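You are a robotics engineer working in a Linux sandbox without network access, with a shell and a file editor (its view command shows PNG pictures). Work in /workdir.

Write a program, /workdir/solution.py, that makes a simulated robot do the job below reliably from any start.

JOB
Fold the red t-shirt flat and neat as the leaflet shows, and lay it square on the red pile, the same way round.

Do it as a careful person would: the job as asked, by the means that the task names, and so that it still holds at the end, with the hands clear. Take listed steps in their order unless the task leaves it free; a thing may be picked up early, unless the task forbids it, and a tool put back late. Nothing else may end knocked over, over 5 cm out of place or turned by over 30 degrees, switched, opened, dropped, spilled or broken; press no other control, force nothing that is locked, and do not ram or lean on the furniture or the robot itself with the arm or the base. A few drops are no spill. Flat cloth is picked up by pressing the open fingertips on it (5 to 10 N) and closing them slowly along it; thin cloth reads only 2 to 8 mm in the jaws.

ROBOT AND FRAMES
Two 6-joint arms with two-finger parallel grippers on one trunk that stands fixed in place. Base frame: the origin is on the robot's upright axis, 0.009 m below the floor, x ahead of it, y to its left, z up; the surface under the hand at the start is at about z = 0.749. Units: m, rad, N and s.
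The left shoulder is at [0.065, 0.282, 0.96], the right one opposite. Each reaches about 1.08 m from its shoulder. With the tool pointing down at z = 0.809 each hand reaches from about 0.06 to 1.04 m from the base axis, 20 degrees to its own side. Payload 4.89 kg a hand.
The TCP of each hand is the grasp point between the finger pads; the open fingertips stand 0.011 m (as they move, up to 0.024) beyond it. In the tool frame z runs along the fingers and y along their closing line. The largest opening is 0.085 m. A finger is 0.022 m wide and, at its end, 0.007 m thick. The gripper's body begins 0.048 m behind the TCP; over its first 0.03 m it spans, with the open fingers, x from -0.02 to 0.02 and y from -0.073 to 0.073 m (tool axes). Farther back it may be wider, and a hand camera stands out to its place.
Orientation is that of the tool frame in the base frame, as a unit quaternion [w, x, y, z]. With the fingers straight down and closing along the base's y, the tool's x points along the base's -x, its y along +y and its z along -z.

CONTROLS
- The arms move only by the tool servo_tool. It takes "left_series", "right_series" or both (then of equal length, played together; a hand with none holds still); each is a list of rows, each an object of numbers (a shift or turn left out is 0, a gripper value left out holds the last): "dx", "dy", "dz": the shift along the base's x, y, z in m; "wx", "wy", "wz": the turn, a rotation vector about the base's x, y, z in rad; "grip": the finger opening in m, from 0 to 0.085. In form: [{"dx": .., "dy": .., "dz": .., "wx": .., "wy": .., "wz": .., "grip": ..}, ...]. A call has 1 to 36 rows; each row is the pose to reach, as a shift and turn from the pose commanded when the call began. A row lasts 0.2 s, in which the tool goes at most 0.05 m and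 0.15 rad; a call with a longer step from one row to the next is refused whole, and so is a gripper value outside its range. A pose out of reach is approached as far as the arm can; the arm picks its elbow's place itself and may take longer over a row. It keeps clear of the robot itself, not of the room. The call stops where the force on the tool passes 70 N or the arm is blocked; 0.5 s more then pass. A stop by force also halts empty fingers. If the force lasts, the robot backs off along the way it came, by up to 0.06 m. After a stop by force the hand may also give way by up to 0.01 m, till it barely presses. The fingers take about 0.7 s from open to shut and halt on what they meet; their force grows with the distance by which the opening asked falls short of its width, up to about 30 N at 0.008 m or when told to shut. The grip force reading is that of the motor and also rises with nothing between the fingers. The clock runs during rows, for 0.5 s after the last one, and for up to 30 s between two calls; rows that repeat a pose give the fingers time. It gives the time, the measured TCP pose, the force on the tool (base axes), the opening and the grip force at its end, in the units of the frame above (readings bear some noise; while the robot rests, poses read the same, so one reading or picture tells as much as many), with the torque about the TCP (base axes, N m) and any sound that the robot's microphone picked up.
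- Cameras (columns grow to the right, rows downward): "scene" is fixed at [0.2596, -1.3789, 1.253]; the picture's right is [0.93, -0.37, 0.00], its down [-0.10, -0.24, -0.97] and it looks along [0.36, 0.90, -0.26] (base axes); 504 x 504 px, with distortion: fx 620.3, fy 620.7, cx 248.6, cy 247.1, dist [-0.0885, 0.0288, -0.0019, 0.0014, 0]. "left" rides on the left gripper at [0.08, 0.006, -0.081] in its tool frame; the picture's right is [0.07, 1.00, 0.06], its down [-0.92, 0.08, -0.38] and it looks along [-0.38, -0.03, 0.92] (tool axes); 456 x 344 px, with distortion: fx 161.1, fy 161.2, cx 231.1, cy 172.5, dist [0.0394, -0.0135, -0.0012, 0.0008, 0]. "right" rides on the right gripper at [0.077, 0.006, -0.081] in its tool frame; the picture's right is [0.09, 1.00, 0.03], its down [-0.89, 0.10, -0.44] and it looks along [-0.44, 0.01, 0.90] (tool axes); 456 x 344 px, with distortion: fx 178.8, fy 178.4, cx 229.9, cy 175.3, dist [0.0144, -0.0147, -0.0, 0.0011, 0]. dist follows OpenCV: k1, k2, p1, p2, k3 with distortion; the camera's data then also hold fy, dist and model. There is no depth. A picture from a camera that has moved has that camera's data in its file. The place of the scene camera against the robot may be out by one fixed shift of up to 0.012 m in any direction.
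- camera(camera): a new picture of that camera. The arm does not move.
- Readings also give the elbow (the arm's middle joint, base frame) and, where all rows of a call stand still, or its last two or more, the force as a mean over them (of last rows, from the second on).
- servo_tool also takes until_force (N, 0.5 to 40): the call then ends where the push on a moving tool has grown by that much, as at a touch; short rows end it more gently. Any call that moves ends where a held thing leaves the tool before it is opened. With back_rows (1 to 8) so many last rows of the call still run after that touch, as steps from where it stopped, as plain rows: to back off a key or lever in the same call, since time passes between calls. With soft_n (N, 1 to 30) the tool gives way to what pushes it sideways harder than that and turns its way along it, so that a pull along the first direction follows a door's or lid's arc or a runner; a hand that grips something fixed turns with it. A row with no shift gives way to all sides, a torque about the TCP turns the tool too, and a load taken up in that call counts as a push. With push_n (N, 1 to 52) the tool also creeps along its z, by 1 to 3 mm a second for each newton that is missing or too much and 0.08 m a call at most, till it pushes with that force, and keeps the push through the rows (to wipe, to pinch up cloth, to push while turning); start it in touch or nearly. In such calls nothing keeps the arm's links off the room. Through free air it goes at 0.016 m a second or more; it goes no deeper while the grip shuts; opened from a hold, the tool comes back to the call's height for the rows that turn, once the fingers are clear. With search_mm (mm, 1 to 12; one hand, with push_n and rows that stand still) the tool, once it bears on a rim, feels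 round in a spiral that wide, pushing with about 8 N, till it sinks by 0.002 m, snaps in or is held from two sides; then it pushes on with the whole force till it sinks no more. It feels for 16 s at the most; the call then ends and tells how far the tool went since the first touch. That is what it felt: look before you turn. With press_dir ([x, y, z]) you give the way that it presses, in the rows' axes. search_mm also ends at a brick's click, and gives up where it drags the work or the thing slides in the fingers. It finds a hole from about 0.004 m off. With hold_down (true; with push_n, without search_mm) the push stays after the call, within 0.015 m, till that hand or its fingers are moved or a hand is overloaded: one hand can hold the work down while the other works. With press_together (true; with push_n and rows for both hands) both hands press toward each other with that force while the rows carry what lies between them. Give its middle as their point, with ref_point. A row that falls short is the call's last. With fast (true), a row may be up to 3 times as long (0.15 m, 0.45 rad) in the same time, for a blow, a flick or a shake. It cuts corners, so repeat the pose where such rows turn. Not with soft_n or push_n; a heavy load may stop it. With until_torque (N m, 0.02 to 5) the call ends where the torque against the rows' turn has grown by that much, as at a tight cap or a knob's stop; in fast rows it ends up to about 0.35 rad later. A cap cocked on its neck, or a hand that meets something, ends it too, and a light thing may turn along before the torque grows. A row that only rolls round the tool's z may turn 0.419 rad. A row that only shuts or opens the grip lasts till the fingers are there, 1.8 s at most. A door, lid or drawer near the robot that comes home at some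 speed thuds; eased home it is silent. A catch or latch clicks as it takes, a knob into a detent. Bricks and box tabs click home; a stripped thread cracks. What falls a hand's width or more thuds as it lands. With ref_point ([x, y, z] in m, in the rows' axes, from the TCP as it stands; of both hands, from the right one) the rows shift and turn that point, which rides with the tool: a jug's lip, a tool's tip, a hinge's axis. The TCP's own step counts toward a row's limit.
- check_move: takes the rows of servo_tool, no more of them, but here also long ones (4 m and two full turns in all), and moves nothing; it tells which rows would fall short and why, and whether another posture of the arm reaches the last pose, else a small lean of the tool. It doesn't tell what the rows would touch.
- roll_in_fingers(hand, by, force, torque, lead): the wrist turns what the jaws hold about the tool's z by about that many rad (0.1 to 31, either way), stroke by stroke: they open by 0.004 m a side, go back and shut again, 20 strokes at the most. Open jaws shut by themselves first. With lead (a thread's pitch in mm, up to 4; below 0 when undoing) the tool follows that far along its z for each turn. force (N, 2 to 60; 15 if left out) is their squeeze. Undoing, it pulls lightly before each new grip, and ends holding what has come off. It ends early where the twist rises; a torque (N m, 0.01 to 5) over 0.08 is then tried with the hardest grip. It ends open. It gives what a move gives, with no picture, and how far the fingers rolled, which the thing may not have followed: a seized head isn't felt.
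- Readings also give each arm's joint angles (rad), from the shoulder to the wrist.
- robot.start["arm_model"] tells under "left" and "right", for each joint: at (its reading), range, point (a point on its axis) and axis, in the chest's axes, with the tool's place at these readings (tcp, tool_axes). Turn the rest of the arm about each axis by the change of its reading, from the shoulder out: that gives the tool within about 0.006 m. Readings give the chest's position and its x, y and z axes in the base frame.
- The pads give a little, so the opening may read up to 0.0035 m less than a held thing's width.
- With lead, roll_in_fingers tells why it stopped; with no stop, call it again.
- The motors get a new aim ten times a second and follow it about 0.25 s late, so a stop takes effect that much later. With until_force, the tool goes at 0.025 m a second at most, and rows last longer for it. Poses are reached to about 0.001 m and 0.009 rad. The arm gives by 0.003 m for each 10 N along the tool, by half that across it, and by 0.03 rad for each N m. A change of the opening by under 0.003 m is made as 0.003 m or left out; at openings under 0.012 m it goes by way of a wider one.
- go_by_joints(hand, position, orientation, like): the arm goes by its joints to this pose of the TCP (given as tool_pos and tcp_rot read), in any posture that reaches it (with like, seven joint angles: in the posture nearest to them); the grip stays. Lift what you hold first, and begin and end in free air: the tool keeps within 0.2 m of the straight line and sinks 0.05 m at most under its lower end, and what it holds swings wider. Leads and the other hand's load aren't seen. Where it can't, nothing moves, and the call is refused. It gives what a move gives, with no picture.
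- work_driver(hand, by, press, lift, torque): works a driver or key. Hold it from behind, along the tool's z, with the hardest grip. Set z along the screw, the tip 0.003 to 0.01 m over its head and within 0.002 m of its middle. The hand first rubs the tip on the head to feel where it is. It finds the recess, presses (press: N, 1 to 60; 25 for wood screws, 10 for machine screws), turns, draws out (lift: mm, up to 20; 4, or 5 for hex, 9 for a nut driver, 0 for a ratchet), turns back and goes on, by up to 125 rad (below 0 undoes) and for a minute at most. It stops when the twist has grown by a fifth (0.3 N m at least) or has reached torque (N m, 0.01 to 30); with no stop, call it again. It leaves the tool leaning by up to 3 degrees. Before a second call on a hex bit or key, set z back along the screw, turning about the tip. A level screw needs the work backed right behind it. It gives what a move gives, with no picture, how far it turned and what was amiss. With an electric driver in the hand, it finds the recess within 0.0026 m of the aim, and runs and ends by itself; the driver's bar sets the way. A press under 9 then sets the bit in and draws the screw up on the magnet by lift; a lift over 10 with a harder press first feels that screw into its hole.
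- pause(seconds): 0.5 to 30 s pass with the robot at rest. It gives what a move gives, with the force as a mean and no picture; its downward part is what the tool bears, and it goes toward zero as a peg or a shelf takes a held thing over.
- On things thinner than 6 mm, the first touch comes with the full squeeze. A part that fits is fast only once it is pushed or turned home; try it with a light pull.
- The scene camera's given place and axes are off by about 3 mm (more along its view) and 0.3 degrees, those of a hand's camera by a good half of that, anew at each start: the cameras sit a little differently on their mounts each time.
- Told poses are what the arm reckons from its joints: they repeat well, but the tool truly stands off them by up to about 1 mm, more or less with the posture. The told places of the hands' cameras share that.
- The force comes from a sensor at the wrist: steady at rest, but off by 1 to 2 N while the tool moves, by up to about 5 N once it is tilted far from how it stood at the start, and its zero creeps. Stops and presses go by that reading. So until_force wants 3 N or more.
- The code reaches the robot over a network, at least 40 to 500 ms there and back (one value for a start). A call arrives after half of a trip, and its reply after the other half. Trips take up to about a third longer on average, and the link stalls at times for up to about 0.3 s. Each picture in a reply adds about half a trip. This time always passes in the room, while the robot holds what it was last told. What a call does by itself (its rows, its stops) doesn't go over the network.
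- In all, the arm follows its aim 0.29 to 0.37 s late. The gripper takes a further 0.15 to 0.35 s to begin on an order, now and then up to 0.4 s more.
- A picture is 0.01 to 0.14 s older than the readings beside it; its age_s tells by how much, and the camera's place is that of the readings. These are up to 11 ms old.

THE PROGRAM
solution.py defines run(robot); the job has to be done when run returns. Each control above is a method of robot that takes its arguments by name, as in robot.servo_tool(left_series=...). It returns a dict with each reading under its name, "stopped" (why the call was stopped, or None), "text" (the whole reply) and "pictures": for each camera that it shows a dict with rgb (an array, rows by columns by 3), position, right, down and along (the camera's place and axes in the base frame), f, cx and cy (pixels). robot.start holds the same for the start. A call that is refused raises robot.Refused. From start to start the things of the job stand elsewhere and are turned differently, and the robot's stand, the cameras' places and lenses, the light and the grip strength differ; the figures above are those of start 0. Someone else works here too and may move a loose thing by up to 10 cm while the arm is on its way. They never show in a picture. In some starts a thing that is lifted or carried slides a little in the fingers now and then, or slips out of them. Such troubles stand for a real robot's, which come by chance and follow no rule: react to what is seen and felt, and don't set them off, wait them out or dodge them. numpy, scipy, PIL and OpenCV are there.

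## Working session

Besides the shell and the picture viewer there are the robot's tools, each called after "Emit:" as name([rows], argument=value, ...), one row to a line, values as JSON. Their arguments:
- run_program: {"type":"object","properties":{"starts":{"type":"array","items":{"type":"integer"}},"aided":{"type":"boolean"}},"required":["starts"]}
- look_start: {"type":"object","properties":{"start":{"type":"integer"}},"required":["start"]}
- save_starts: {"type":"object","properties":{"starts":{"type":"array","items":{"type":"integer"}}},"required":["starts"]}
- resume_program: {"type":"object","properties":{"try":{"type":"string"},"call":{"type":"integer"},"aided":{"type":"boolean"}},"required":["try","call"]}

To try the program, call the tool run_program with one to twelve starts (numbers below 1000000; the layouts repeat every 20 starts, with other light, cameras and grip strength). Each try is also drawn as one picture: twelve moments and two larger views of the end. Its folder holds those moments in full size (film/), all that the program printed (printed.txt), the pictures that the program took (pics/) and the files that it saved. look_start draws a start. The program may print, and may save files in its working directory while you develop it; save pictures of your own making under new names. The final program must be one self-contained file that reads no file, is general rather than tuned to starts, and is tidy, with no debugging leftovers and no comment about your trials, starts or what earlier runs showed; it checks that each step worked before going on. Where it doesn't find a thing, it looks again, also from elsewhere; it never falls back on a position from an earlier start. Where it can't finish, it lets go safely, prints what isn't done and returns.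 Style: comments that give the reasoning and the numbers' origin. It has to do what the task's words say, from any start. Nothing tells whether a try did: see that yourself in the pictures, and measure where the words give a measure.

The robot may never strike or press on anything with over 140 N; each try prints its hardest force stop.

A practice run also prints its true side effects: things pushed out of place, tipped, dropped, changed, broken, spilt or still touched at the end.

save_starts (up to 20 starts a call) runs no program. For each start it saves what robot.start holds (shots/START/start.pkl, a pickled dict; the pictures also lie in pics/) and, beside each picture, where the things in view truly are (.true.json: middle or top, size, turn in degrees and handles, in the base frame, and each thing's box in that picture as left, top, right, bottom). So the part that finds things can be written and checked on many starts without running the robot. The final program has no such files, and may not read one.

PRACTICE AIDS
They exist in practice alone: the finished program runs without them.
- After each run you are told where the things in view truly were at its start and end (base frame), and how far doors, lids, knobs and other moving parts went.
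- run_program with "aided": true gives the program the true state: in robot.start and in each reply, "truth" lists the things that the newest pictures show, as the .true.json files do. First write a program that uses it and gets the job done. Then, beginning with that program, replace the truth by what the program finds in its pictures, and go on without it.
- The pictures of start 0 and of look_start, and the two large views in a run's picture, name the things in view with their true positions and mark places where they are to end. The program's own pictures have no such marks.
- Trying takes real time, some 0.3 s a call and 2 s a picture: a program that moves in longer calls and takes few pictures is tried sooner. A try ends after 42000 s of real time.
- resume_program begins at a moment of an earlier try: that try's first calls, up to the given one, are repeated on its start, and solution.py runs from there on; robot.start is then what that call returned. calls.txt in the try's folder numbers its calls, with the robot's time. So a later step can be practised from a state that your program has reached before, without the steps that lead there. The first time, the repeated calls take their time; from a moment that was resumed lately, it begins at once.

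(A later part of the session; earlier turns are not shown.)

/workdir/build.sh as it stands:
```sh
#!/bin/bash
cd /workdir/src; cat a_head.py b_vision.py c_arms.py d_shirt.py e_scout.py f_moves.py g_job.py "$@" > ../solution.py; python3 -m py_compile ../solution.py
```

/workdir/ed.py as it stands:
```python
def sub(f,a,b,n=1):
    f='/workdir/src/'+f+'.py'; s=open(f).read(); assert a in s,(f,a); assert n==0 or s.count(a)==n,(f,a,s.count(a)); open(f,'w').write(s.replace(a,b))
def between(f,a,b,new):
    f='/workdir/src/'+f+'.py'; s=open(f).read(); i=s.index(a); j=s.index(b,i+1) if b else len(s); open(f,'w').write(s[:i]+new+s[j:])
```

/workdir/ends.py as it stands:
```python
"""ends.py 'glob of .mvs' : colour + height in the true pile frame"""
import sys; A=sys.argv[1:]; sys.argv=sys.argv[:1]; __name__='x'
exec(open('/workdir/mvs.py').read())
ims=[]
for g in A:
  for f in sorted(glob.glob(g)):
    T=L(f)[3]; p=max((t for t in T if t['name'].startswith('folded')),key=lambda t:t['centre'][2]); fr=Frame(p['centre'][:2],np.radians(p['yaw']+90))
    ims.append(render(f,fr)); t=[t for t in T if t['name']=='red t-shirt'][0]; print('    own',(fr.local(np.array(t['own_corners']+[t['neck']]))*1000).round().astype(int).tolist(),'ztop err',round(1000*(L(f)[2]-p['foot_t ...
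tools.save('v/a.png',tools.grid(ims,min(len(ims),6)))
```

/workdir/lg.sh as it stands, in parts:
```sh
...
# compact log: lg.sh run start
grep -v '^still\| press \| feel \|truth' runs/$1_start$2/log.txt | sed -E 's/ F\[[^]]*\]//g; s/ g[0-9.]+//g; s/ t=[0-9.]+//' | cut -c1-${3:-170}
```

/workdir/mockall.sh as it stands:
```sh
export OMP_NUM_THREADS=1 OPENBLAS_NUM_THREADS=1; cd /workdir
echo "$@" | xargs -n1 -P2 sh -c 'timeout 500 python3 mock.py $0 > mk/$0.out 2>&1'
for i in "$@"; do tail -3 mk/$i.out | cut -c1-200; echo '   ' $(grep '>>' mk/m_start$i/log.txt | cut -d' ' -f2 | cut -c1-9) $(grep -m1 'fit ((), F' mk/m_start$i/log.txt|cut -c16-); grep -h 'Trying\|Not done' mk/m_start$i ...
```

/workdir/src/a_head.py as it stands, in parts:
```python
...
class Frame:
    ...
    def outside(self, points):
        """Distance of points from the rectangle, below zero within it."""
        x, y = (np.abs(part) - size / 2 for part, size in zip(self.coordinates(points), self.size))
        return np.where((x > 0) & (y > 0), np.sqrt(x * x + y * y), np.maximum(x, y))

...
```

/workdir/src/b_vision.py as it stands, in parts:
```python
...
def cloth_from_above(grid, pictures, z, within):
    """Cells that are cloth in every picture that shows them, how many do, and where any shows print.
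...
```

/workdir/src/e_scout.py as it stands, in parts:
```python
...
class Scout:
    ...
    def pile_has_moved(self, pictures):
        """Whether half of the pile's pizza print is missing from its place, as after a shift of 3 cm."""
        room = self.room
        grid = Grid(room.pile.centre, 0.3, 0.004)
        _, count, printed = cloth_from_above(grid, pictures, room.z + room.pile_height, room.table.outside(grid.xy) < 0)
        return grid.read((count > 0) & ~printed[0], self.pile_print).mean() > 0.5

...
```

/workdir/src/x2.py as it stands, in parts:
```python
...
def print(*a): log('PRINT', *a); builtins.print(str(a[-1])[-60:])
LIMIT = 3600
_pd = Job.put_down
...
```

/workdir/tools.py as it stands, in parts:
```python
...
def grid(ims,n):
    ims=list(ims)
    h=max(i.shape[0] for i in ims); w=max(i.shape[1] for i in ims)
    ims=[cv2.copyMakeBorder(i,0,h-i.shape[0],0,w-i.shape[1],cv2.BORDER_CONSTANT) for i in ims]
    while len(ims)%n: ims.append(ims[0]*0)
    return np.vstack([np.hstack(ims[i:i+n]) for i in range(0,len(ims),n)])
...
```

View /workdir/v/a.png

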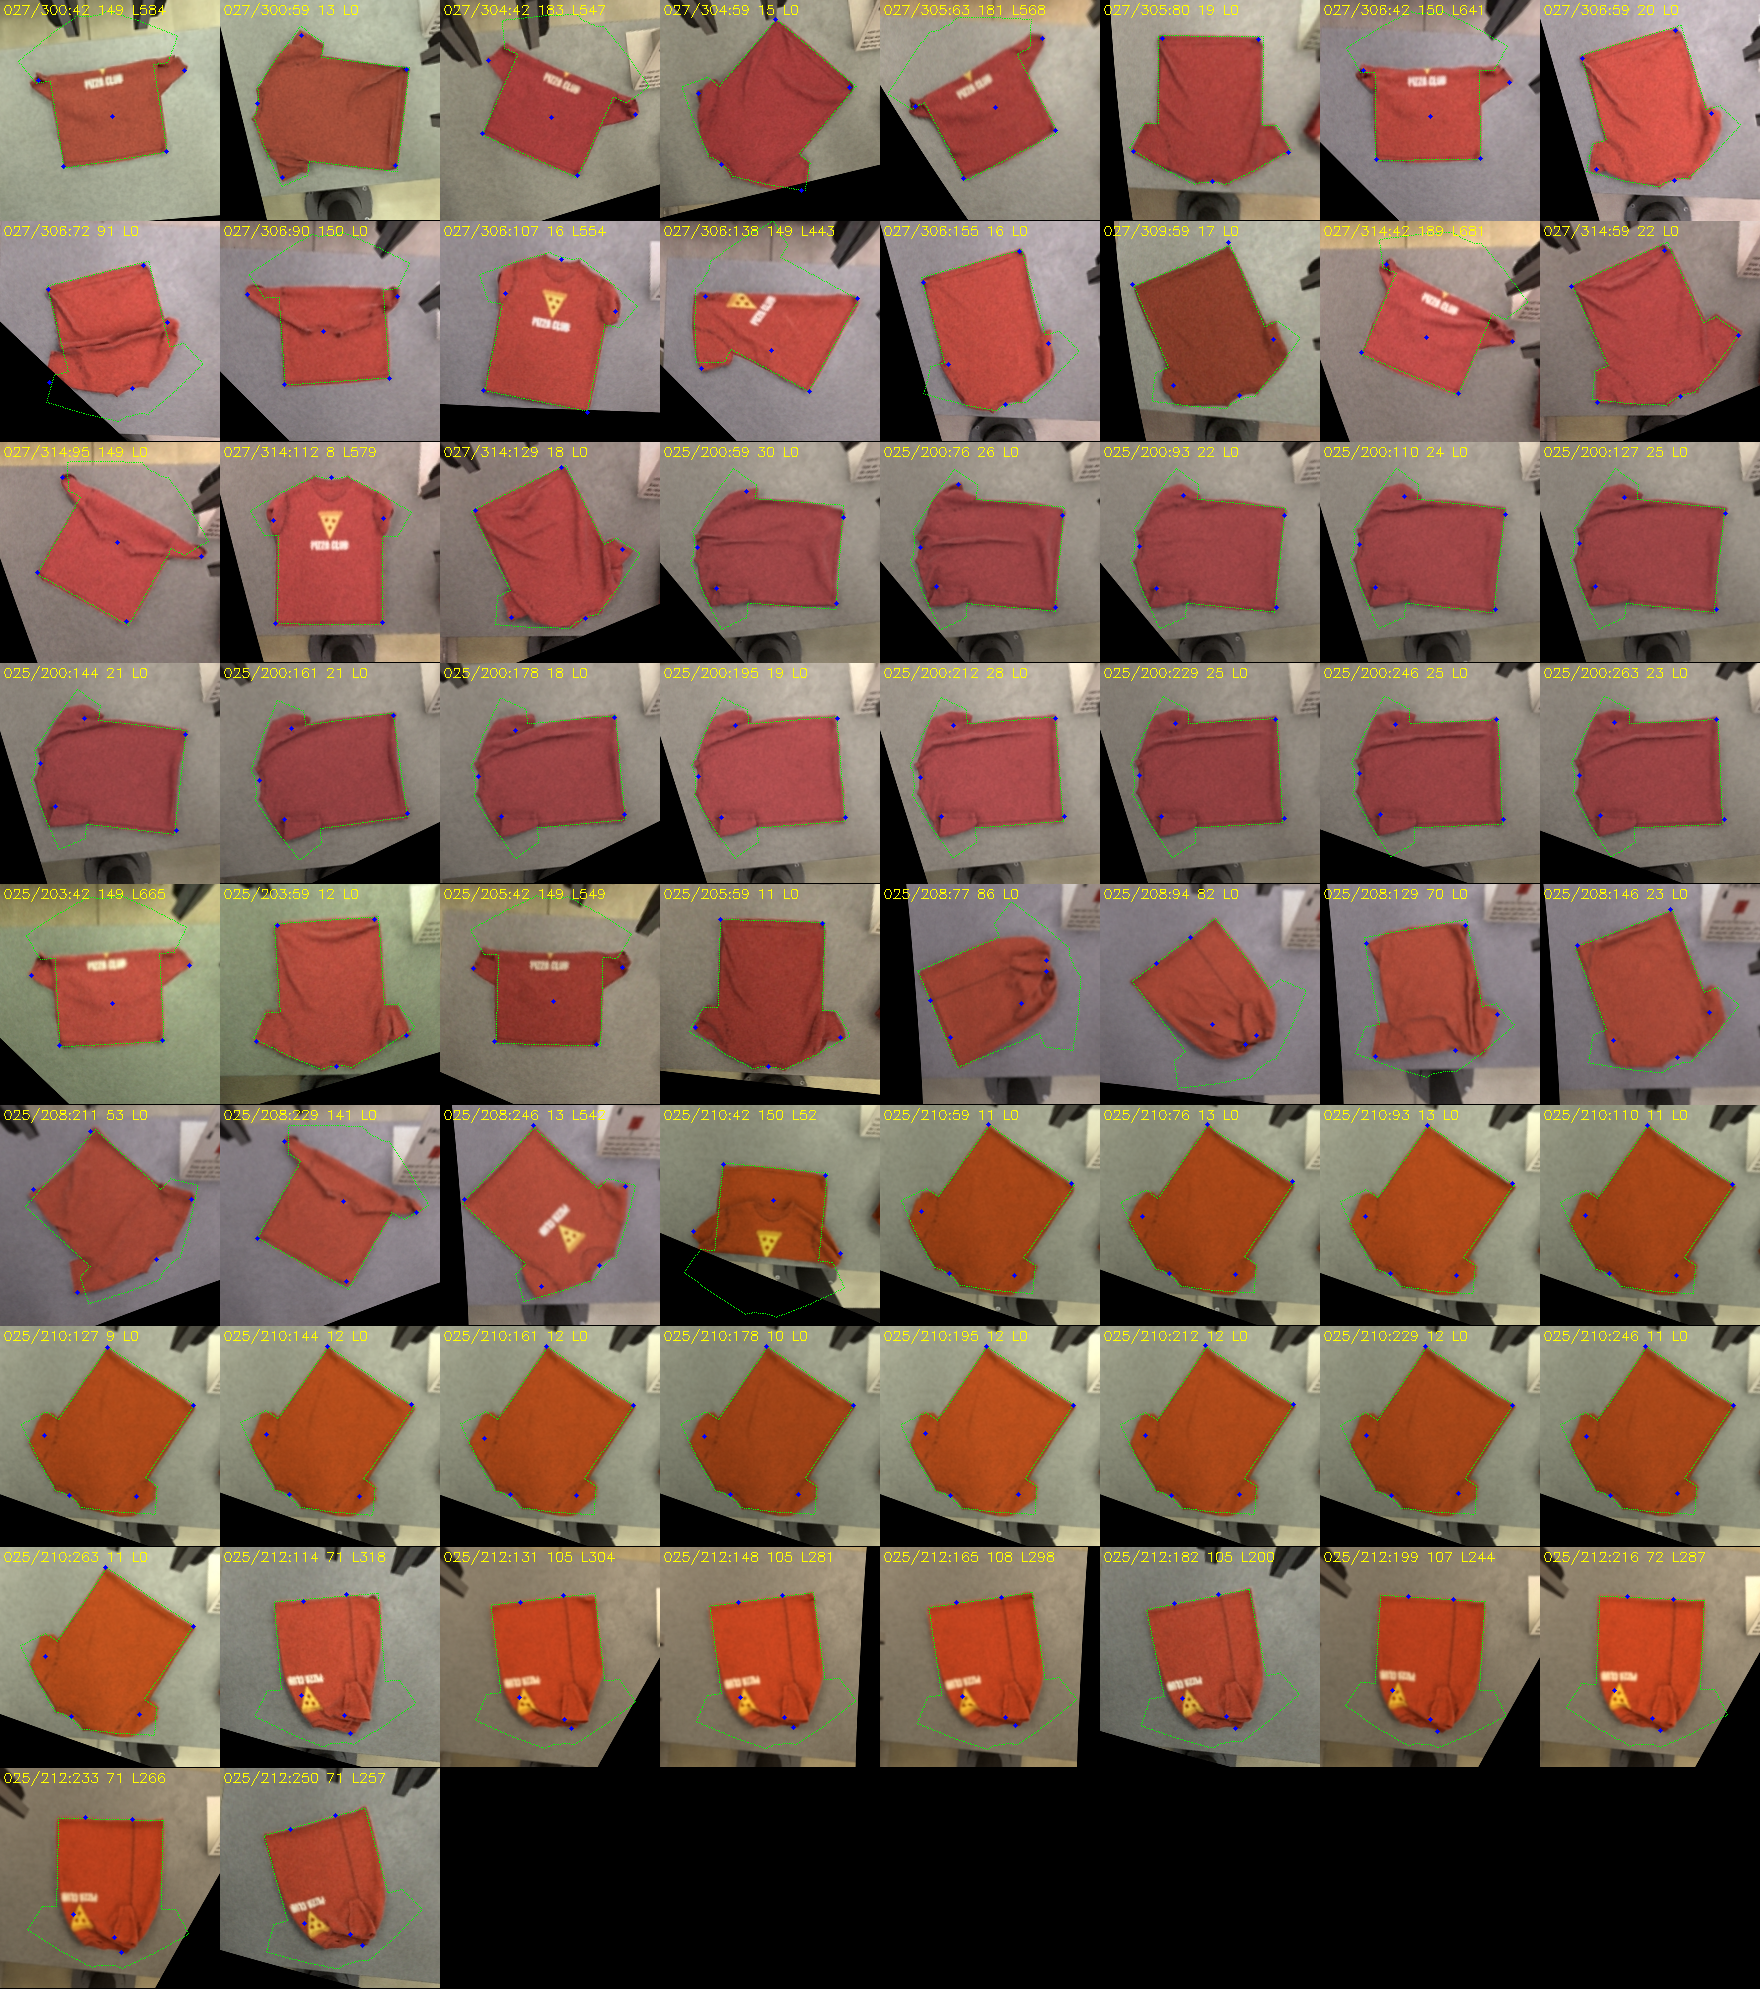

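```bash
cd /workdir && ./mockall.sh 7 28 38 223
```

```text
room 7 sim 317 awake 103 cpu 43 on pile [-0.123 -0.103] [0.118 0.103]
    shake_out lay_by_he fold_side fold_side bring_wit fold_side fold_hem bring_wit fold_hem put_on_pi push_pile 0.006 [ 0.81 -0.241] 230.3
room 28 sim 289 awake 97 cpu 53 on pile [-0.124 -0.106] [0.117 0.106]
    shake_out lay_by_he fold_side fold_side fold_hem bring_wit fold_hem put_on_pi push_pile 0.009 [0.706 0.008] 180.5
room 38 sim 302 awake 104 cpu 39 on pile [-0.125 -0.099] [0.121 0.099]
    shake_out lay_by_he fold_side fold_side fold_hem bring_wit fold_hem put_on_pi push_pile 0.007 [ 0.765 -0.057] 178.0
room 223 sim 286 awake 97 cpu 58 on pile [-0.123 -0.105] [0.12  0.106]
    shake_out lay_by_he fold_side fold_side fold_hem bring_wit fold_hem put_on_pi push_pile 0.007 [0.725 0.148] 195.9
```

```bash
cd /workdir && python3 - <<'E'
from ed import *
sub('e_scout','''        _, count, printed = cloth_from_above(grid, pictures, room.z + room.pile_height, room.table.outside(grid.xy) < 0)
''','''        within = room.table.outside(grid.xy) < -0.06
        _, count, printed = cloth_from_above(grid, pictures, room.z + room.pile_height, within)
''')
E
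./build.sh dev.py x2.py; ./mockall.sh 19 207 227 0 18 247
```

```text
room 19 sim 403 awake 133 cpu 75 on pile [-0.124 -0.102] [0.119 0.105]
    shake_out lay_by_he fold_side bring_wit fold_side fold_side bring_wit fold_side bring_wit fold_side fold_hem bring_wit fold_hem put_on_pi bring_wit put_on_pi push_pile 0.007 [ 0.872 -0.117] 189.4
room 207 sim 337 awake 109 cpu 93 on pile [-0.123 -0.102] [0.12  0.104]
    shake_out lay_by_he fold_side fold_side bring_wit fold_side fold_hem bring_wit fold_hem put_on_pi bring_wit put_on_pi push_pile 0.007 [ 0.814 -0.193] 245.4
room 227 sim 248 awake 85 cpu 22 on pile [-0.123 -0.106] [0.12  0.105]
    shake_out lay_by_he fold_side fold_side fold_hem bring_wit fold_hem put_on_pi 0.006 [ 0.698 -0.105] 140.7
room 0 sim 297 awake 102 cpu 169 on pile [-0.123 -0.1  ] [0.119 0.104]
    shake_out lay_by_he fold_side fold_side fold_hem bring_wit fold_hem put_on_pi bring_wit put_on_pi push_pile 0.007 [0.622 0.007] 177.0
    l0=unit(A[0]-A[1]); u=left_of(l0); u*=np.sign((s.X.mean(0)-a)@u); l1=unit(B[0]-B[1]); k=np.linalg.norm(s.X-A[0],axis=1).argmin()
                 ~^^^
IndexError: index 1 is out of bounds for axis 0 with size 1
    shake_out hang_from trail lay_by_he fetch bring_wit put_down lay_by_he fetch bring_wit put_down lay_by_he fetch bring_wit put_down lay_by_he fetch bring_wit put_down lay_by_he fetch shake_out fetch hang_from trail
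      4 Trying again: the shirt is no longer where it was seen
room 247 sim 83 awake 23 cpu 8 on pile [-0.078  0.208] [0.094 0.893]
    shake_out fetch bring_wit shake_out hang_from trail put_down
      1 Not done: folding the shirt and laying it on the pile (the shirt is not on the table).
```

```bash
cd /workdir && sed -i 's/^LIMIT = 3600/LIMIT = 4200/' src/x2.py && ./build.sh dev.py x2.py
```

```text
(no output)
```

Emit:
run_program(starts=[7,19,28,38,207,223], aided=true)

```text
start 7: the program ran to its end; ended at 485 s after 195 calls; force stops 0; side effects: none; picture: runs/028_start7/film.png
truly, at the start (base frame, m): red t-shirt middle [0.853, -0.213, 0.766], its own corners (two of the hem, then the upper outer ends) [[0.82, -0.14, 0.737], [0.824, -0.222, 0.74], [0.779, -0.258, 0.737], [0.887, -0.114, 0.737]], the middle of its top edge [0.896, -0.306, 0.745], 18% lying open; folded red t-shirt middle [0.529, -0.576, 0.788], turned -113.0 degrees; folded red t-shirt middle [0.533, -0.582, 0.767], turned -112.0 degrees; folded red t-shirt middle [0.542, -0.577, 0.746], turned -115.0 degrees
truly, at the end (base frame, m): red t-shirt middle [0.497, -0.544, 0.812], its own corners (two of the hem, then the upper outer ends) [[0.593, -0.583, 0.808], [0.528, -0.664, 0.808], [0.527, -0.545, 0.807], [0.504, -0.538, 0.815]], the middle of its top edge [0.6, -0.63, 0.8], 30% lying open; folded red t-shirt middle [0.51, -0.551, 0.788], turned -125.0 degrees; folded red t-shirt middle [0.514, -0.557, 0.767], turned -124.0 degrees; folded red t-shirt middle [0.525, -0.553, 0.746], turned -125.0 degrees
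he pile: the print is 17 mm off, a corner juts out by 18 mm.
The shirt lies folded on the pile.

start 19: the program ran to its end; ended at 1100 s after 366 calls; force stops 0; side effects: none; picture: runs/028_start19/film.png
truly, at the start (base frame, m): red t-shirt middle [0.982, 0.034, 0.777], its own corners (two of the hem, then the upper outer ends) [[0.923, 0.088, 0.749], [0.959, 0.014, 0.751], [0.932, -0.037, 0.748], [0.975, 0.138, 0.748]], the middle of its top edge [1.058, -0.035, 0.757], 18% lying open; folded red t-shirt middle [0.893, -0.518, 0.799], turned -76.0 degrees
truly, at the end (base frame, m): red t-shirt middle [1.011, 0.015, 0.755], its own corners (two of the hem, then the upper outer ends) [[1.051, -0.282, 0.75], [0.871, -0.005, 0.759], [1.087, 0.269, 0.768], [0.792, -0.063, 0.752]], the middle of its top edge [0.962, 0.169, 0.749], 52% lying open
ot done: folding the shirt and laying it on the pile (time).

start 28: the program ran to its end; ended at 381 s after 165 calls; force stops 0; side effects: none; picture: runs/028_start28/film.png
truly, at the start (base frame, m): red t-shirt middle [0.824, 0.074, 0.777], its own corners (two of the hem, then the upper outer ends) [[0.744, 0.063, 0.749], [0.825, 0.043, 0.751], [0.846, -0.01, 0.748], [0.739, 0.135, 0.748]], the middle of its top edge [0.925, 0.089, 0.757], 18% lying open; folded red t-shirt middle [0.833, -0.448, 0.799], turned -72.0 degrees; folded red t-shirt middle [0.839, -0.45, 0.778], turned -71.0 degrees; folded red t-shirt middle [0.843, -0.44, 0.757], turned -74.0 degrees
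truly, at the end (base frame, m): red t-shirt middle [0.824, -0.439, 0.822], its own corners (two of the hem, then the upper outer ends) [[0.923, -0.346, 0.813], [0.949, -0.462, 0.814], [0.822, -0.495, 0.819], [0.875, -0.449, 0.815]], the middle of its top edge [0.94, -0.403, 0.812], 28% lying open
the pile: the print is 9 mm off, a corner juts out by 15 mm.
The shirt lies folded on the pile.

start 38: the program ran to its end; ended at 410 s after 173 calls; force stops 0; side effects: none; picture: runs/028_start38/film.png
truly, at the start (base frame, m): red t-shirt middle [0.919, -0.062, 0.771], its own corners (two of the hem, then the upper outer ends) [[0.843, -0.035, 0.743], [0.905, -0.09, 0.746], [0.9, -0.147, 0.743], [0.871, 0.031, 0.743]], the middle of its top edge [1.015, -0.095, 0.751], 18% lying open; folded red t-shirt middle [0.786, -0.54, 0.793], turned -96.0 degrees; folded red t-shirt middle [0.788, -0.549, 0.772], turned -95.0 degrees; folded red t-shirt middle [0.794, -0.546, 0.752], turned -98.0 degrees
truly, at the end (base frame, m): red t-shirt middle [0.765, -0.531, 0.819], its own corners (two of the hem, then the upper outer ends) [[0.872, -0.534, 0.819], [0.83, -0.626, 0.811], [0.822, -0.55, 0.81], [0.81, -0.542, 0.808]], the middle of its top edge [0.886, -0.579, 0.805], 29% lying open
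the pile: the print is 8 mm off, a corner juts out by 27 mm.
The shirt lies folded on the pile.

start 207: the program ran to its end; ended at 658 s after 265 calls; force stops 0; side effects: cs pile was pushed out of place; picture: runs/028_start207/film.png
truly, at the start (base frame, m): red t-shirt middle [0.917, -0.137, 0.779], its own corners (two of the hem, then the upper outer ends) [[0.884, -0.063, 0.75], [0.888, -0.146, 0.753], [0.843, -0.181, 0.75], [0.952, -0.037, 0.75]], the middle of its top edge [0.961, -0.229, 0.758], 18% lying open; folded red t-shirt middle [0.594, -0.5, 0.801], turned -113.0 degrees; folded red t-shirt middle [0.597, -0.505, 0.78], turned -112.0 degrees; folded red t-shirt middle [0.606, -0.501, 0.759], turned -115.0 degrees
truly, at the end (base frame, m): red t-shirt middle [0.6, -0.453, 0.822], its own corners (two of the hem, then the upper outer ends) [[0.727, -0.46, 0.813], [0.602, -0.602, 0.751], [0.625, -0.511, 0.827], [0.656, -0.476, 0.822]], the middle of its top edge [0.709, -0.516, 0.812], 30% lying open; folded red t-shirt middle [0.611, -0.446, 0.801], turned -117.0 degrees; folded red t-shirt middle [0.616, -0.451, 0.78], turned -116.0 degrees; folded red t-shirt middle [0.626, -0.443, 0.759], turned -117.0 degrees
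he pile: the print is 11 mm off, a corner juts out by 25 mm.
The shirt lies folded on the pile.
 left the tool; the commanded pose is now the measured one).

start 223: the program ran to its end; ended at 401 s after 167 calls; force stops 0; side effects: none; picture: runs/028_start223/film.png
truly, at the start (base frame, m): red t-shirt middle [0.813, -0.036, 0.775], its own corners (two of the hem, then the upper outer ends) [[0.741, -0.001, 0.747], [0.797, -0.062, 0.75], [0.786, -0.118, 0.746], [0.775, 0.062, 0.746]], the middle of its top edge [0.906, -0.078, 0.755], 18% lying open; folded red t-shirt middle [0.768, -0.514, 0.797], turned -78.0 degrees; folded red t-shirt middle [0.775, -0.514, 0.776], turned -77.0 degrees; folded red t-shirt middle [0.779, -0.507, 0.756], turned -80.0 degrees
truly, at the end (base frame, m): red t-shirt middle [0.758, -0.511, 0.821], its own corners (two of the hem, then the upper outer ends) [[0.845, -0.454, 0.83], [0.869, -0.567, 0.815], [0.797, -0.496, 0.82], [0.811, -0.532, 0.819]], the middle of its top edge [0.876, -0.472, 0.808], 29% lying open
he pile: the print is 13 mm off, a corner juts out by 19 mm.
The shirt lies folded on the pile.
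```

```bash
cd /workdir; for s in 7 19 28 38 207 223; do echo "== $s"; grep -E '^>>|PRINT|^slide|noway|^pile' runs/028_start$s/log.txt | sed -E 's/ cpu=.*//; s/^(pile[^(]*)\(.*/\1/' | cut -c1-110 | tr '\n' ';'; echo; done; python3 ends.py 'runs/028*/end*.mvs'
```

```text
== 7
pile 18 [ 0.527 -0.575] -24.1 [0.228 0.209] 0.0587 [;>> shake_out;>> lay_by_hem;>> fold_side;>> fold_side;>> bring_within_reach;slide 1 [ 0.774 -0.275] 232.0 [ 0.835 -0.217] 127.0;>> fold_side;>> fold_hem;>> bring_within_reach;slide 1 [ 0.832 -0.22 ] 128.0 [ 0.748 -0.168] 51.0;>> fold_hem;>> put_on_pile;pile 138 [ 0.528 -0.575] -24.4 [0.226 0.209] 0.0587 [;>> bring_within_reach;slide 1 [ 0.74  -0.175] 52.0 [ 0.879 -0.108] 199.0;>> put_on_pile;pile 154 [ 0.528 -0.575] -24.6 [0.226 0.209] 0.0587 [;pile 160 [ 0.605 -0.404] -25.3 [0.225 0.21 ] 0.0587 [;PRINT On the pile: the print is 17 mm off, a corner juts out by 18 mm.;PRINT The shirt lies folded on the pile.;>> push_pile_back;pile 178 [ 0.536 -0.522] -33.0 [0.248 0.228] 0.0837 [;pile 183 [ 0.506 -0.548] -37.6 [0.247 0.228] 0.0837 [;
== 19
pile 18 [ 0.89  -0.519] 13.7 [0.225 0.207] 0.059 [;>> shake_out;>> lay_by_hem;>> fold_side;>> bring_within_reach;slide 1 [ 0.874 -0.133] 190.0 [ 0.948 -0.021] 71.0;>> lay_by_hem;>> fetch;>> bring_within_reach;slide 1 [0. 0.] 0.0 [0.932 0.852] -91.0;>> lay_by_hem;>> fetch;>> bring_within_reach;slide 1 [0. 0.] 0.0 [0.101 0.127] -7.0;>> lay_by_hem;>> fetch;>> bring_within_reach;slide 1 [0. 0.] 0.0 [0.018 0.091] -7.0;>> lay_by_hem;>> fetch;>> bring_within_reach;slide 1 [0. 0.] 0.0 [-0.014 -0.078] 7.0;>> lay_by_hem;>> fetch;>> shake_out;>> fetch;>> shake_out;>> fetch;>> bring_within_reach;slide 1 [0. 0.] 0.0 [ 0.185 -0.544] 35.0;>> shake_out;>> fetch;>> bring_within_reach;slide 1 [0. 0.] 0.0 [0.345 0.715] -49.0;>> shake_out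;>> lay_by_hem;>> fetch;>> bring_within_reach;slide 1 [0. 0.] 0.0 [ 1.847 -0.094] 175.0;>> shake_out;>> fetch;>> bring_within_reach;slide 1 [0. 0.] 0.0 [1.185 0.845] -105.0;>> lay_by_hem;>> fetch;>> bring_within_reach;slide 1 [0. 0.] 0.0 [ 1.134 -0.952] 105.0;>> shake_out;>> fetch;>> bring_within_reach;slide 1 [0. 0.] 0.0 [1.012 0.866] -91.0;>> lay_by_hem;>> fetch;>> shake_out;>> shake_out;>> lay_by_hem;>> fetch;>> bring_within_reach;slide 1 [0. 0.] 0.0 [-0.033 -0.119] 7.0;>> lay_by_hem;>> fetch;>> bring_within_reach;slide 1 [0. 0.] 0.0 [ 0.001 -0.175] 7.0;>> lay_by_hem;>> fetch;>> bring_within_reach;slide 1 [0. 0.] 0.0 [0.047 0.137] -7.0;>> lay_by_hem;>> fetch;>> bring_within_reach;slide 1 [0. 0.] 0.0 [ 0.003 -0.031] -7.0;>> lay_by_hem;>> fetch;>> shake_out;PRINT Not done: folding the shirt and laying it on the pile (time).;>> put_down;
== 28
pile 18 [ 0.832 -0.447] 18.4 [0.23  0.208] 0.0597 [;>> shake_out;>> lay_by_hem;>> fold_side;>> fold_side;>> fold_hem;>> bring_within_reach;slide 1 [0.72  0.147] 199.0 [0.71  0.063] 276.0;>> fold_hem;>> put_on_pile;pile 123 [ 0.833 -0.448] 18.4 [0.23  0.208] 0.0597 [;pile 130 [ 0.736 -0.37 ] 17.9 [0.23  0.209] 0.0597 [;PRINT On the pile: the print is 9 mm off, a corner juts out by 15 mm.;PRINT The shirt lies folded on the pile.;>> push_pile_back;pile 148 [ 0.761 -0.456] 14.0 [0.242 0.228] 0.0847 [;pile 153 [ 0.829 -0.432] 17.1 [0.241 0.229] 0.0847 [;
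== 38
pile 18 [ 0.784 -0.54 ] -7.0 [0.227 0.208] 0.0624 [;>> shake_out;>> lay_by_hem;>> fold_side;>> fold_side;>> fold_hem;>> bring_within_reach;slide 1 [ 0.751 -0.085] 178.0 [ 0.732 -0.041] 87.0;>> fold_hem;>> put_on_pile;pile 124 [ 0.784 -0.54 ] -6.2 [0.227 0.208] 0.0624 [;pile 131 [ 0.744 -0.346] -6.2 [0.229 0.208] 0.0624 [;PRINT On the pile: the print is 8 mm off, a corner juts out by 27 mm.;PRINT The shirt lies folded on the pile.;>> push_pile_back;pile 149 [ 0.722 -0.483] -17.4 [0.252 0.217] 0.0874 [;pile 156 [ 0.786 -0.512] -19.8 [0.25  0.217] 0.0874 [];pile 161 [ 0.771 -0.533] -25.1 [0.249 0.217] 0.0874 [;
== 207
pile 18 [ 0.594 -0.5  ] -24.6 [0.226 0.209] 0.0606 [;>> shake_out;>> lay_by_hem;>> fetch;>> bring_within_reach;slide 1 [0. 0.] 0.0 [0.554 0.658] -63.0;>> lay_by_hem;>> fetch;>> bring_within_reach;slide 1 [0. 0.] 0.0 [ 0.423 -0.975] 77.0;>> lay_by_hem;>> shake_out;>> lay_by_hem;>> fetch;>> bring_within_reach;slide 1 [0. 0.] 0.0 [ 1.304 -0.974] 133.0;>> lay_by_hem;>> fetch;>> bring_within_reach;slide 1 [0. 0.] 0.0 [0.849 0.608] -77.0;>> lay_by_hem;>> fold_side;>> fold_side;>> bring_within_reach;slide 1 [ 0.817 -0.174] 247.0 [ 0.888 -0.136] 142.0;>> fold_side;>> fold_hem;>> bring_within_reach;slide 1 [ 0.888 -0.133] 145.0 [ 0.788 -0.076] 54.0;>> fold_hem;>> put_on_pile;pile 229 [ 0.594 -0.5  ] -24.4 [0.226 0.209] 0.0606 [;pile 236 [ 0.673 -0.323] -23.8 [0.226 0.208] 0.0606 [;PRINT On the pile: the print is 11 mm off, a corner juts out by 25 mm.;PRINT The shirt lies folded on the pile.;>> push_pile_back;PRINT Not done: putting the pile back (stopped in row 3 (right hand): the held thing left the tool; the comman;
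== 223
pile 18 [ 0.769 -0.516] 11.9 [0.232 0.212] 0.0596 [;>> shake_out;>> lay_by_hem;>> fold_side;>> fold_side;>> fold_hem;>> bring_within_reach;slide 1 [0.722 0.135] 197.0 [0.668 0.078] 274.0;>> fold_hem;>> put_on_pile;pile 125 [ 0.768 -0.516] 11.9 [0.232 0.212] 0.0596 [;pile 132 [ 0.688 -0.398] 11.8 [0.232 0.213] 0.0596 [;PRINT On the pile: the print is 13 mm off, a corner juts out by 19 mm.;PRINT The shirt lies folded on the pile.;>> push_pile_back;pile 150 [ 0.707 -0.523] 9.0 [0.25  0.229] 0.0846 [;pile 155 [ 0.763 -0.51 ] 11.3 [0.25 0.23] 0.0846 [;
runs/028_start207/end.mvs height pct 5/50/90/99 [12. 27. 34. 40.] 38 [[-111, 93], [-115, -93], [80, -137], [106, 99]]
    own [[110, 40], [63, -143], [42, -52], [54, -6], [119, -18]] ztop err -1
runs/028_start223/end.mvs height pct 5/50/90/99 [21. 28. 36. 39.] 39 [[-116, 79], [-116, -95], [107, -112], [98, 111]]
    own [[89, 34], [93, -81], [35, 1], [42, -37], [117, 11]] ztop err -3
runs/028_start28/end.mvs height pct 5/50/90/99 [18. 28. 36. 40.] 40 [[-110, 96], [-114, -92], [103, -108], [114, 101]]
    own [[116, 60], [107, -59], [-24, -53], [40, -25], [116, 0]] ztop err -3
runs/028_start38/end.mvs height pct 5/50/90/99 [ 4. 31. 36. 39.] 37 [[-123, -86], [93, -113], [116, 79], [-108, 97]]
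    own [[90, 27], [79, -73], [47, -4], [34, 0], [117, -11]] ztop err 0
runs/028_start7/end.mvs height pct 5/50/90/99 [12. 28. 37. 42.] 40 [[-112, 96], [-116, -102], [106, -106], [96, 88]]
    own [[86, 21], [80, -82], [10, 15], [-12, 7], [119, -13]] ztop err -3
```

View /workdir/v/a.png

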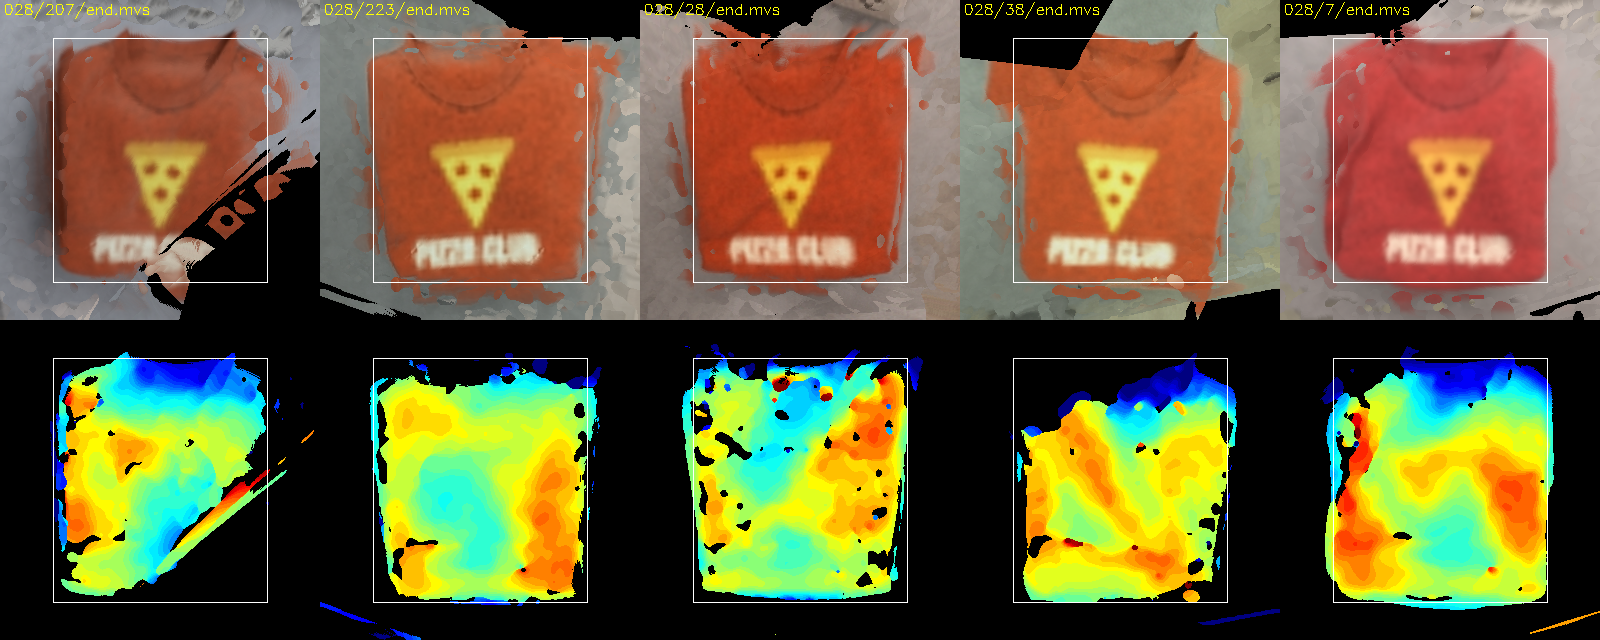

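```bash
cd /workdir && tail -32 runs/028_start207/log.txt | cut -c1-230; cat sights.py; ls runs/028_start207/pics | tail -22
```

```text
#219   truth [[0.917, 0.095, 0.771], [0.895, 0.114, 0.778], [0.862, 0.022, 0.772], [0.889, 0.055, 0.765]] [0.911, 0.121, 0.751] 0.791 0.26
#220   truth [[0.917, 0.095, 0.771], [0.895, 0.114, 0.778], [0.862, 0.022, 0.772], [0.889, 0.054, 0.765]] [0.911, 0.121, 0.751] 0.792 0.26
#221 [2124 t=554.5 +2.7] let_go l:[0.865 0.179 0.912] F[0.1 -0.7 -0.5] w0.03 g0.1 r:[0.933 0.059 0.917] F[-1.4 0.8 -0.4] w0.0296 g0.2 
#223   truth [[0.92, 0.096, 0.761], [0.901, 0.126, 0.754], [0.862, 0.021, 0.772], [0.889, 0.054, 0.766]] [0.911, 0.12, 0.751] 0.791 0.26
sight 227 [0.855 0.021] 0.045
fit ((1, -1), True) 0.018 [ 0.79  -0.078] 56.2
>> put_on_pile cpu=93
pile 229 [ 0.594 -0.5  ] -24.4 [0.226 0.209] 0.0606 [([0.594, -0.5, 0.801], -23.0), ([0.597, -0.505, 0.78], -22.0), ([0.606, -0.501, 0.759], -25.0)]
#231 [2157 t=587.9 +1.9] press r:[0.594 -0.5 0.821] F[-0.6 0.0 1.9] w0.0851 g0.1 
#232 [2160 t=589.3 +1.4] press r:[0.594 -0.5 0.817] F[-0.6 0.5 5.3] w0.0855 g0.8 
#233 [2168 t=592.1 +2.8] slide r:[0.674 -0.322 0.816] F[-2.3 -3.9 10.3] w0.0859 g1.8 
#234 [2170 t=593.3 +1.2] slide r:[0.673 -0.321 0.892] F[0.5 0.3 -0.5] w0.0851 g0.2 
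pile 236 [ 0.673 -0.323] -23.8 [0.226 0.208] 0.0606 [([0.673, -0.324, 0.801], -23.0), ([0.676, -0.33, 0.78], -22.0), ([0.685, -0.325, 0.759], -25.0)]
still 1.0 0.0
still 1.0 0.31
#240 [2186 t=607.2 +2.2] press l:[0.851 -0.111 0.778] F[1.2 -1.5 0.6] w0.0559 g0.5 r:[0.721 -0.022 0.779] F[-0.2 2.4 1.1] w0.0559 g0.1 
#241 [2200 t=608.6 +1.4] press l:[0.851 -0.112 0.775] F[1.3 -2.7 3.7] w0.0562 g0.6 r:[0.72 -0.023 0.776] F[0.2 2.1 3.1] w0.0559 g0.3 
#242 [2213 t=609.9 +1.3] press l:[0.851 -0.112 0.774] F[1.1 -1.8 5.7] w0.0562 g0.7 r:[0.72 -0.023 0.775] F[-0.1 1.9 5.1] w0.0562 g0.9 
#243 [2249 t=612.9 +3.0] pinch l:[0.865 -0.09 0.782] F[-1.3 -3.7 7.0] w0.0072 g25.1 r:[0.735 -0.001 0.78] F[-1.4 1.0 7.4] w0.0072 g20.6 
#244 [2285 t=615.7 +2.8] put_on_pile l:[0.955 0.066 1.056] F[-0.4 -2.1 -0.8] w0.0065 g21.4 r:[0.827 0.12 1.066] F[-0.1 -0.7 -0.3] w0.0068 g19.1 
#245 [2391 t=623.5 +7.8] put_on_pile l:[0.611 -0.21 0.853] F[2.6 -3.4 2.3] w0.0065 g21.6 r:[0.548 -0.354 0.853] F[0.1 2.0 1.4] w0.0065 g18.3 
#246   truth [[0.79, -0.33, 0.814], [0.675, -0.481, 0.751], [0.69, -0.388, 0.827], [0.719, -0.351, 0.823]] [0.775, -0.387, 0.813] 0.853 0.28
#247   truth [[0.789, -0.33, 0.814], [0.675, -0.481, 0.751], [0.69, -0.387, 0.827], [0.719, -0.351, 0.823]] [0.775, -0.386, 0.813] 0.853 0.28
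#248 [2422 t=626.2 +2.7] let_go l:[0.601 -0.196 0.973] F[1.0 -1.0 -1.3] w0.0304 g0.0 r:[0.532 -0.357 0.975] F[-0.8 1.1 0.3] w0.0304 g0.1 
#250   truth [[0.789, -0.33, 0.813], [0.675, -0.481, 0.751], [0.692, -0.388, 0.827], [0.719, -0.351, 0.822]] [0.775, -0.387, 0.812] 0.848 0.3
PRINT On the pile: the print is 11 mm off, a corner juts out by 25 mm.
PRINT The shirt lies folded on the pile.
>> push_pile_back cpu=104
#252 [2457 t=640.6 +5.2] push_pile_back r:[0.663 -0.347 0.775] F[5.4 7.9 12.1] w0.0863 g4.1 
#253 [2459 t=641.8 +1.2] push_pile_back r:[0.674 -0.322 0.824] F[1.6 2.4 0.2] w0.0847 g0.0 row 3 (right hand): the held thing left the tool; the commanded 
PRINT Not done: putting the pile back (stopped in row 3 (right hand): the held thing left the tool; the commanded pose is now the measured one).
#254   truth [[0.727, -0.46, 0.813], [0.602, -0.602, 0.751], [0.625, -0.511, 0.827], [0.656, -0.476, 0.822]] [0.709, -0.516, 0.812] 0.848 0.3
"""sights.py cols half res 'glob of .sight' : top views (x up, y left)"""
import sys,glob,pickle,os,tools,numpy as np,cv2
n,half,res=int(sys.argv[1]),float(sys.argv[2]),float(sys.argv[3]); ims=[]
for g in sys.argv[4:]:
  for f in sorted(glob.glob(g)):
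    z,rim,pr,t=pickle.load(open(f,'rb'))[:4]; k=int(os.path.basename(f)[:3]); c=(rim.max(0)+rim.min(0))/2
    ps=[pickle.load(open(q,'rb')) for q in sorted(glob.glob(os.path.dirname(f)+'/*.pkl')) if k-3<=int(os.path.basename(q)[:3])<=k]
    A=dict(x0=c[0]-half,x1=c[0]+half,y0=c[1]-half,y1=c[1]+half,res=res)
    def hid(p): return 1-tools.ortho(p,z+.005,rgb=1-p['hidden'],**A)
    ps.sort(key=lambda p:hid(p).mean()); im=tools.ortho(ps[0],z+.005,**A)
    if len(ps)>1: h=hid(ps[0])>0; im[h]=tools.ortho(ps[1],z+.005,**A)[h]
    px=lambda q:np.stack([(A['y1']-np.array(q)[...,1])/res,(A['x1']-np.array(q)[...,0])/res],-1).round().astype(int)
    for q in px(rim[::4]): cv2.circle(im,tuple(q),0,(0,255,0))
    if t:
        for j,q in enumerate(t['own_corners']+[t['neck']]): cv2.circle(im,tuple(px(q)),2,(0,0,255),-1); cv2.putText(im,'0123n'[j],tuple(px(q)+3),0,.4,(255,255,255))
    cv2.putText(im,f.split('start')[-1].replace('pk/','')[:-6]+(f" top {1000*(t['top_z']-z):.0f}" if t else ''),(3,14),0,.5,(255,255,0),1); ims.append(im)
tools.save('v/a.png',tools.grid(ims,n))
276_right.json
276_right.png
277_left.json
277_left.png
284_left.json
284_left.png
285_right.json
285_right.png
288_right.json
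288_right.png
293_scene.json
293_scene.png
295_right.json
295_right.png
297_right.json
297_right.png
299_right.json
299_right.png
301_right.json
301_right.png
303_right.json
303_right.png
```

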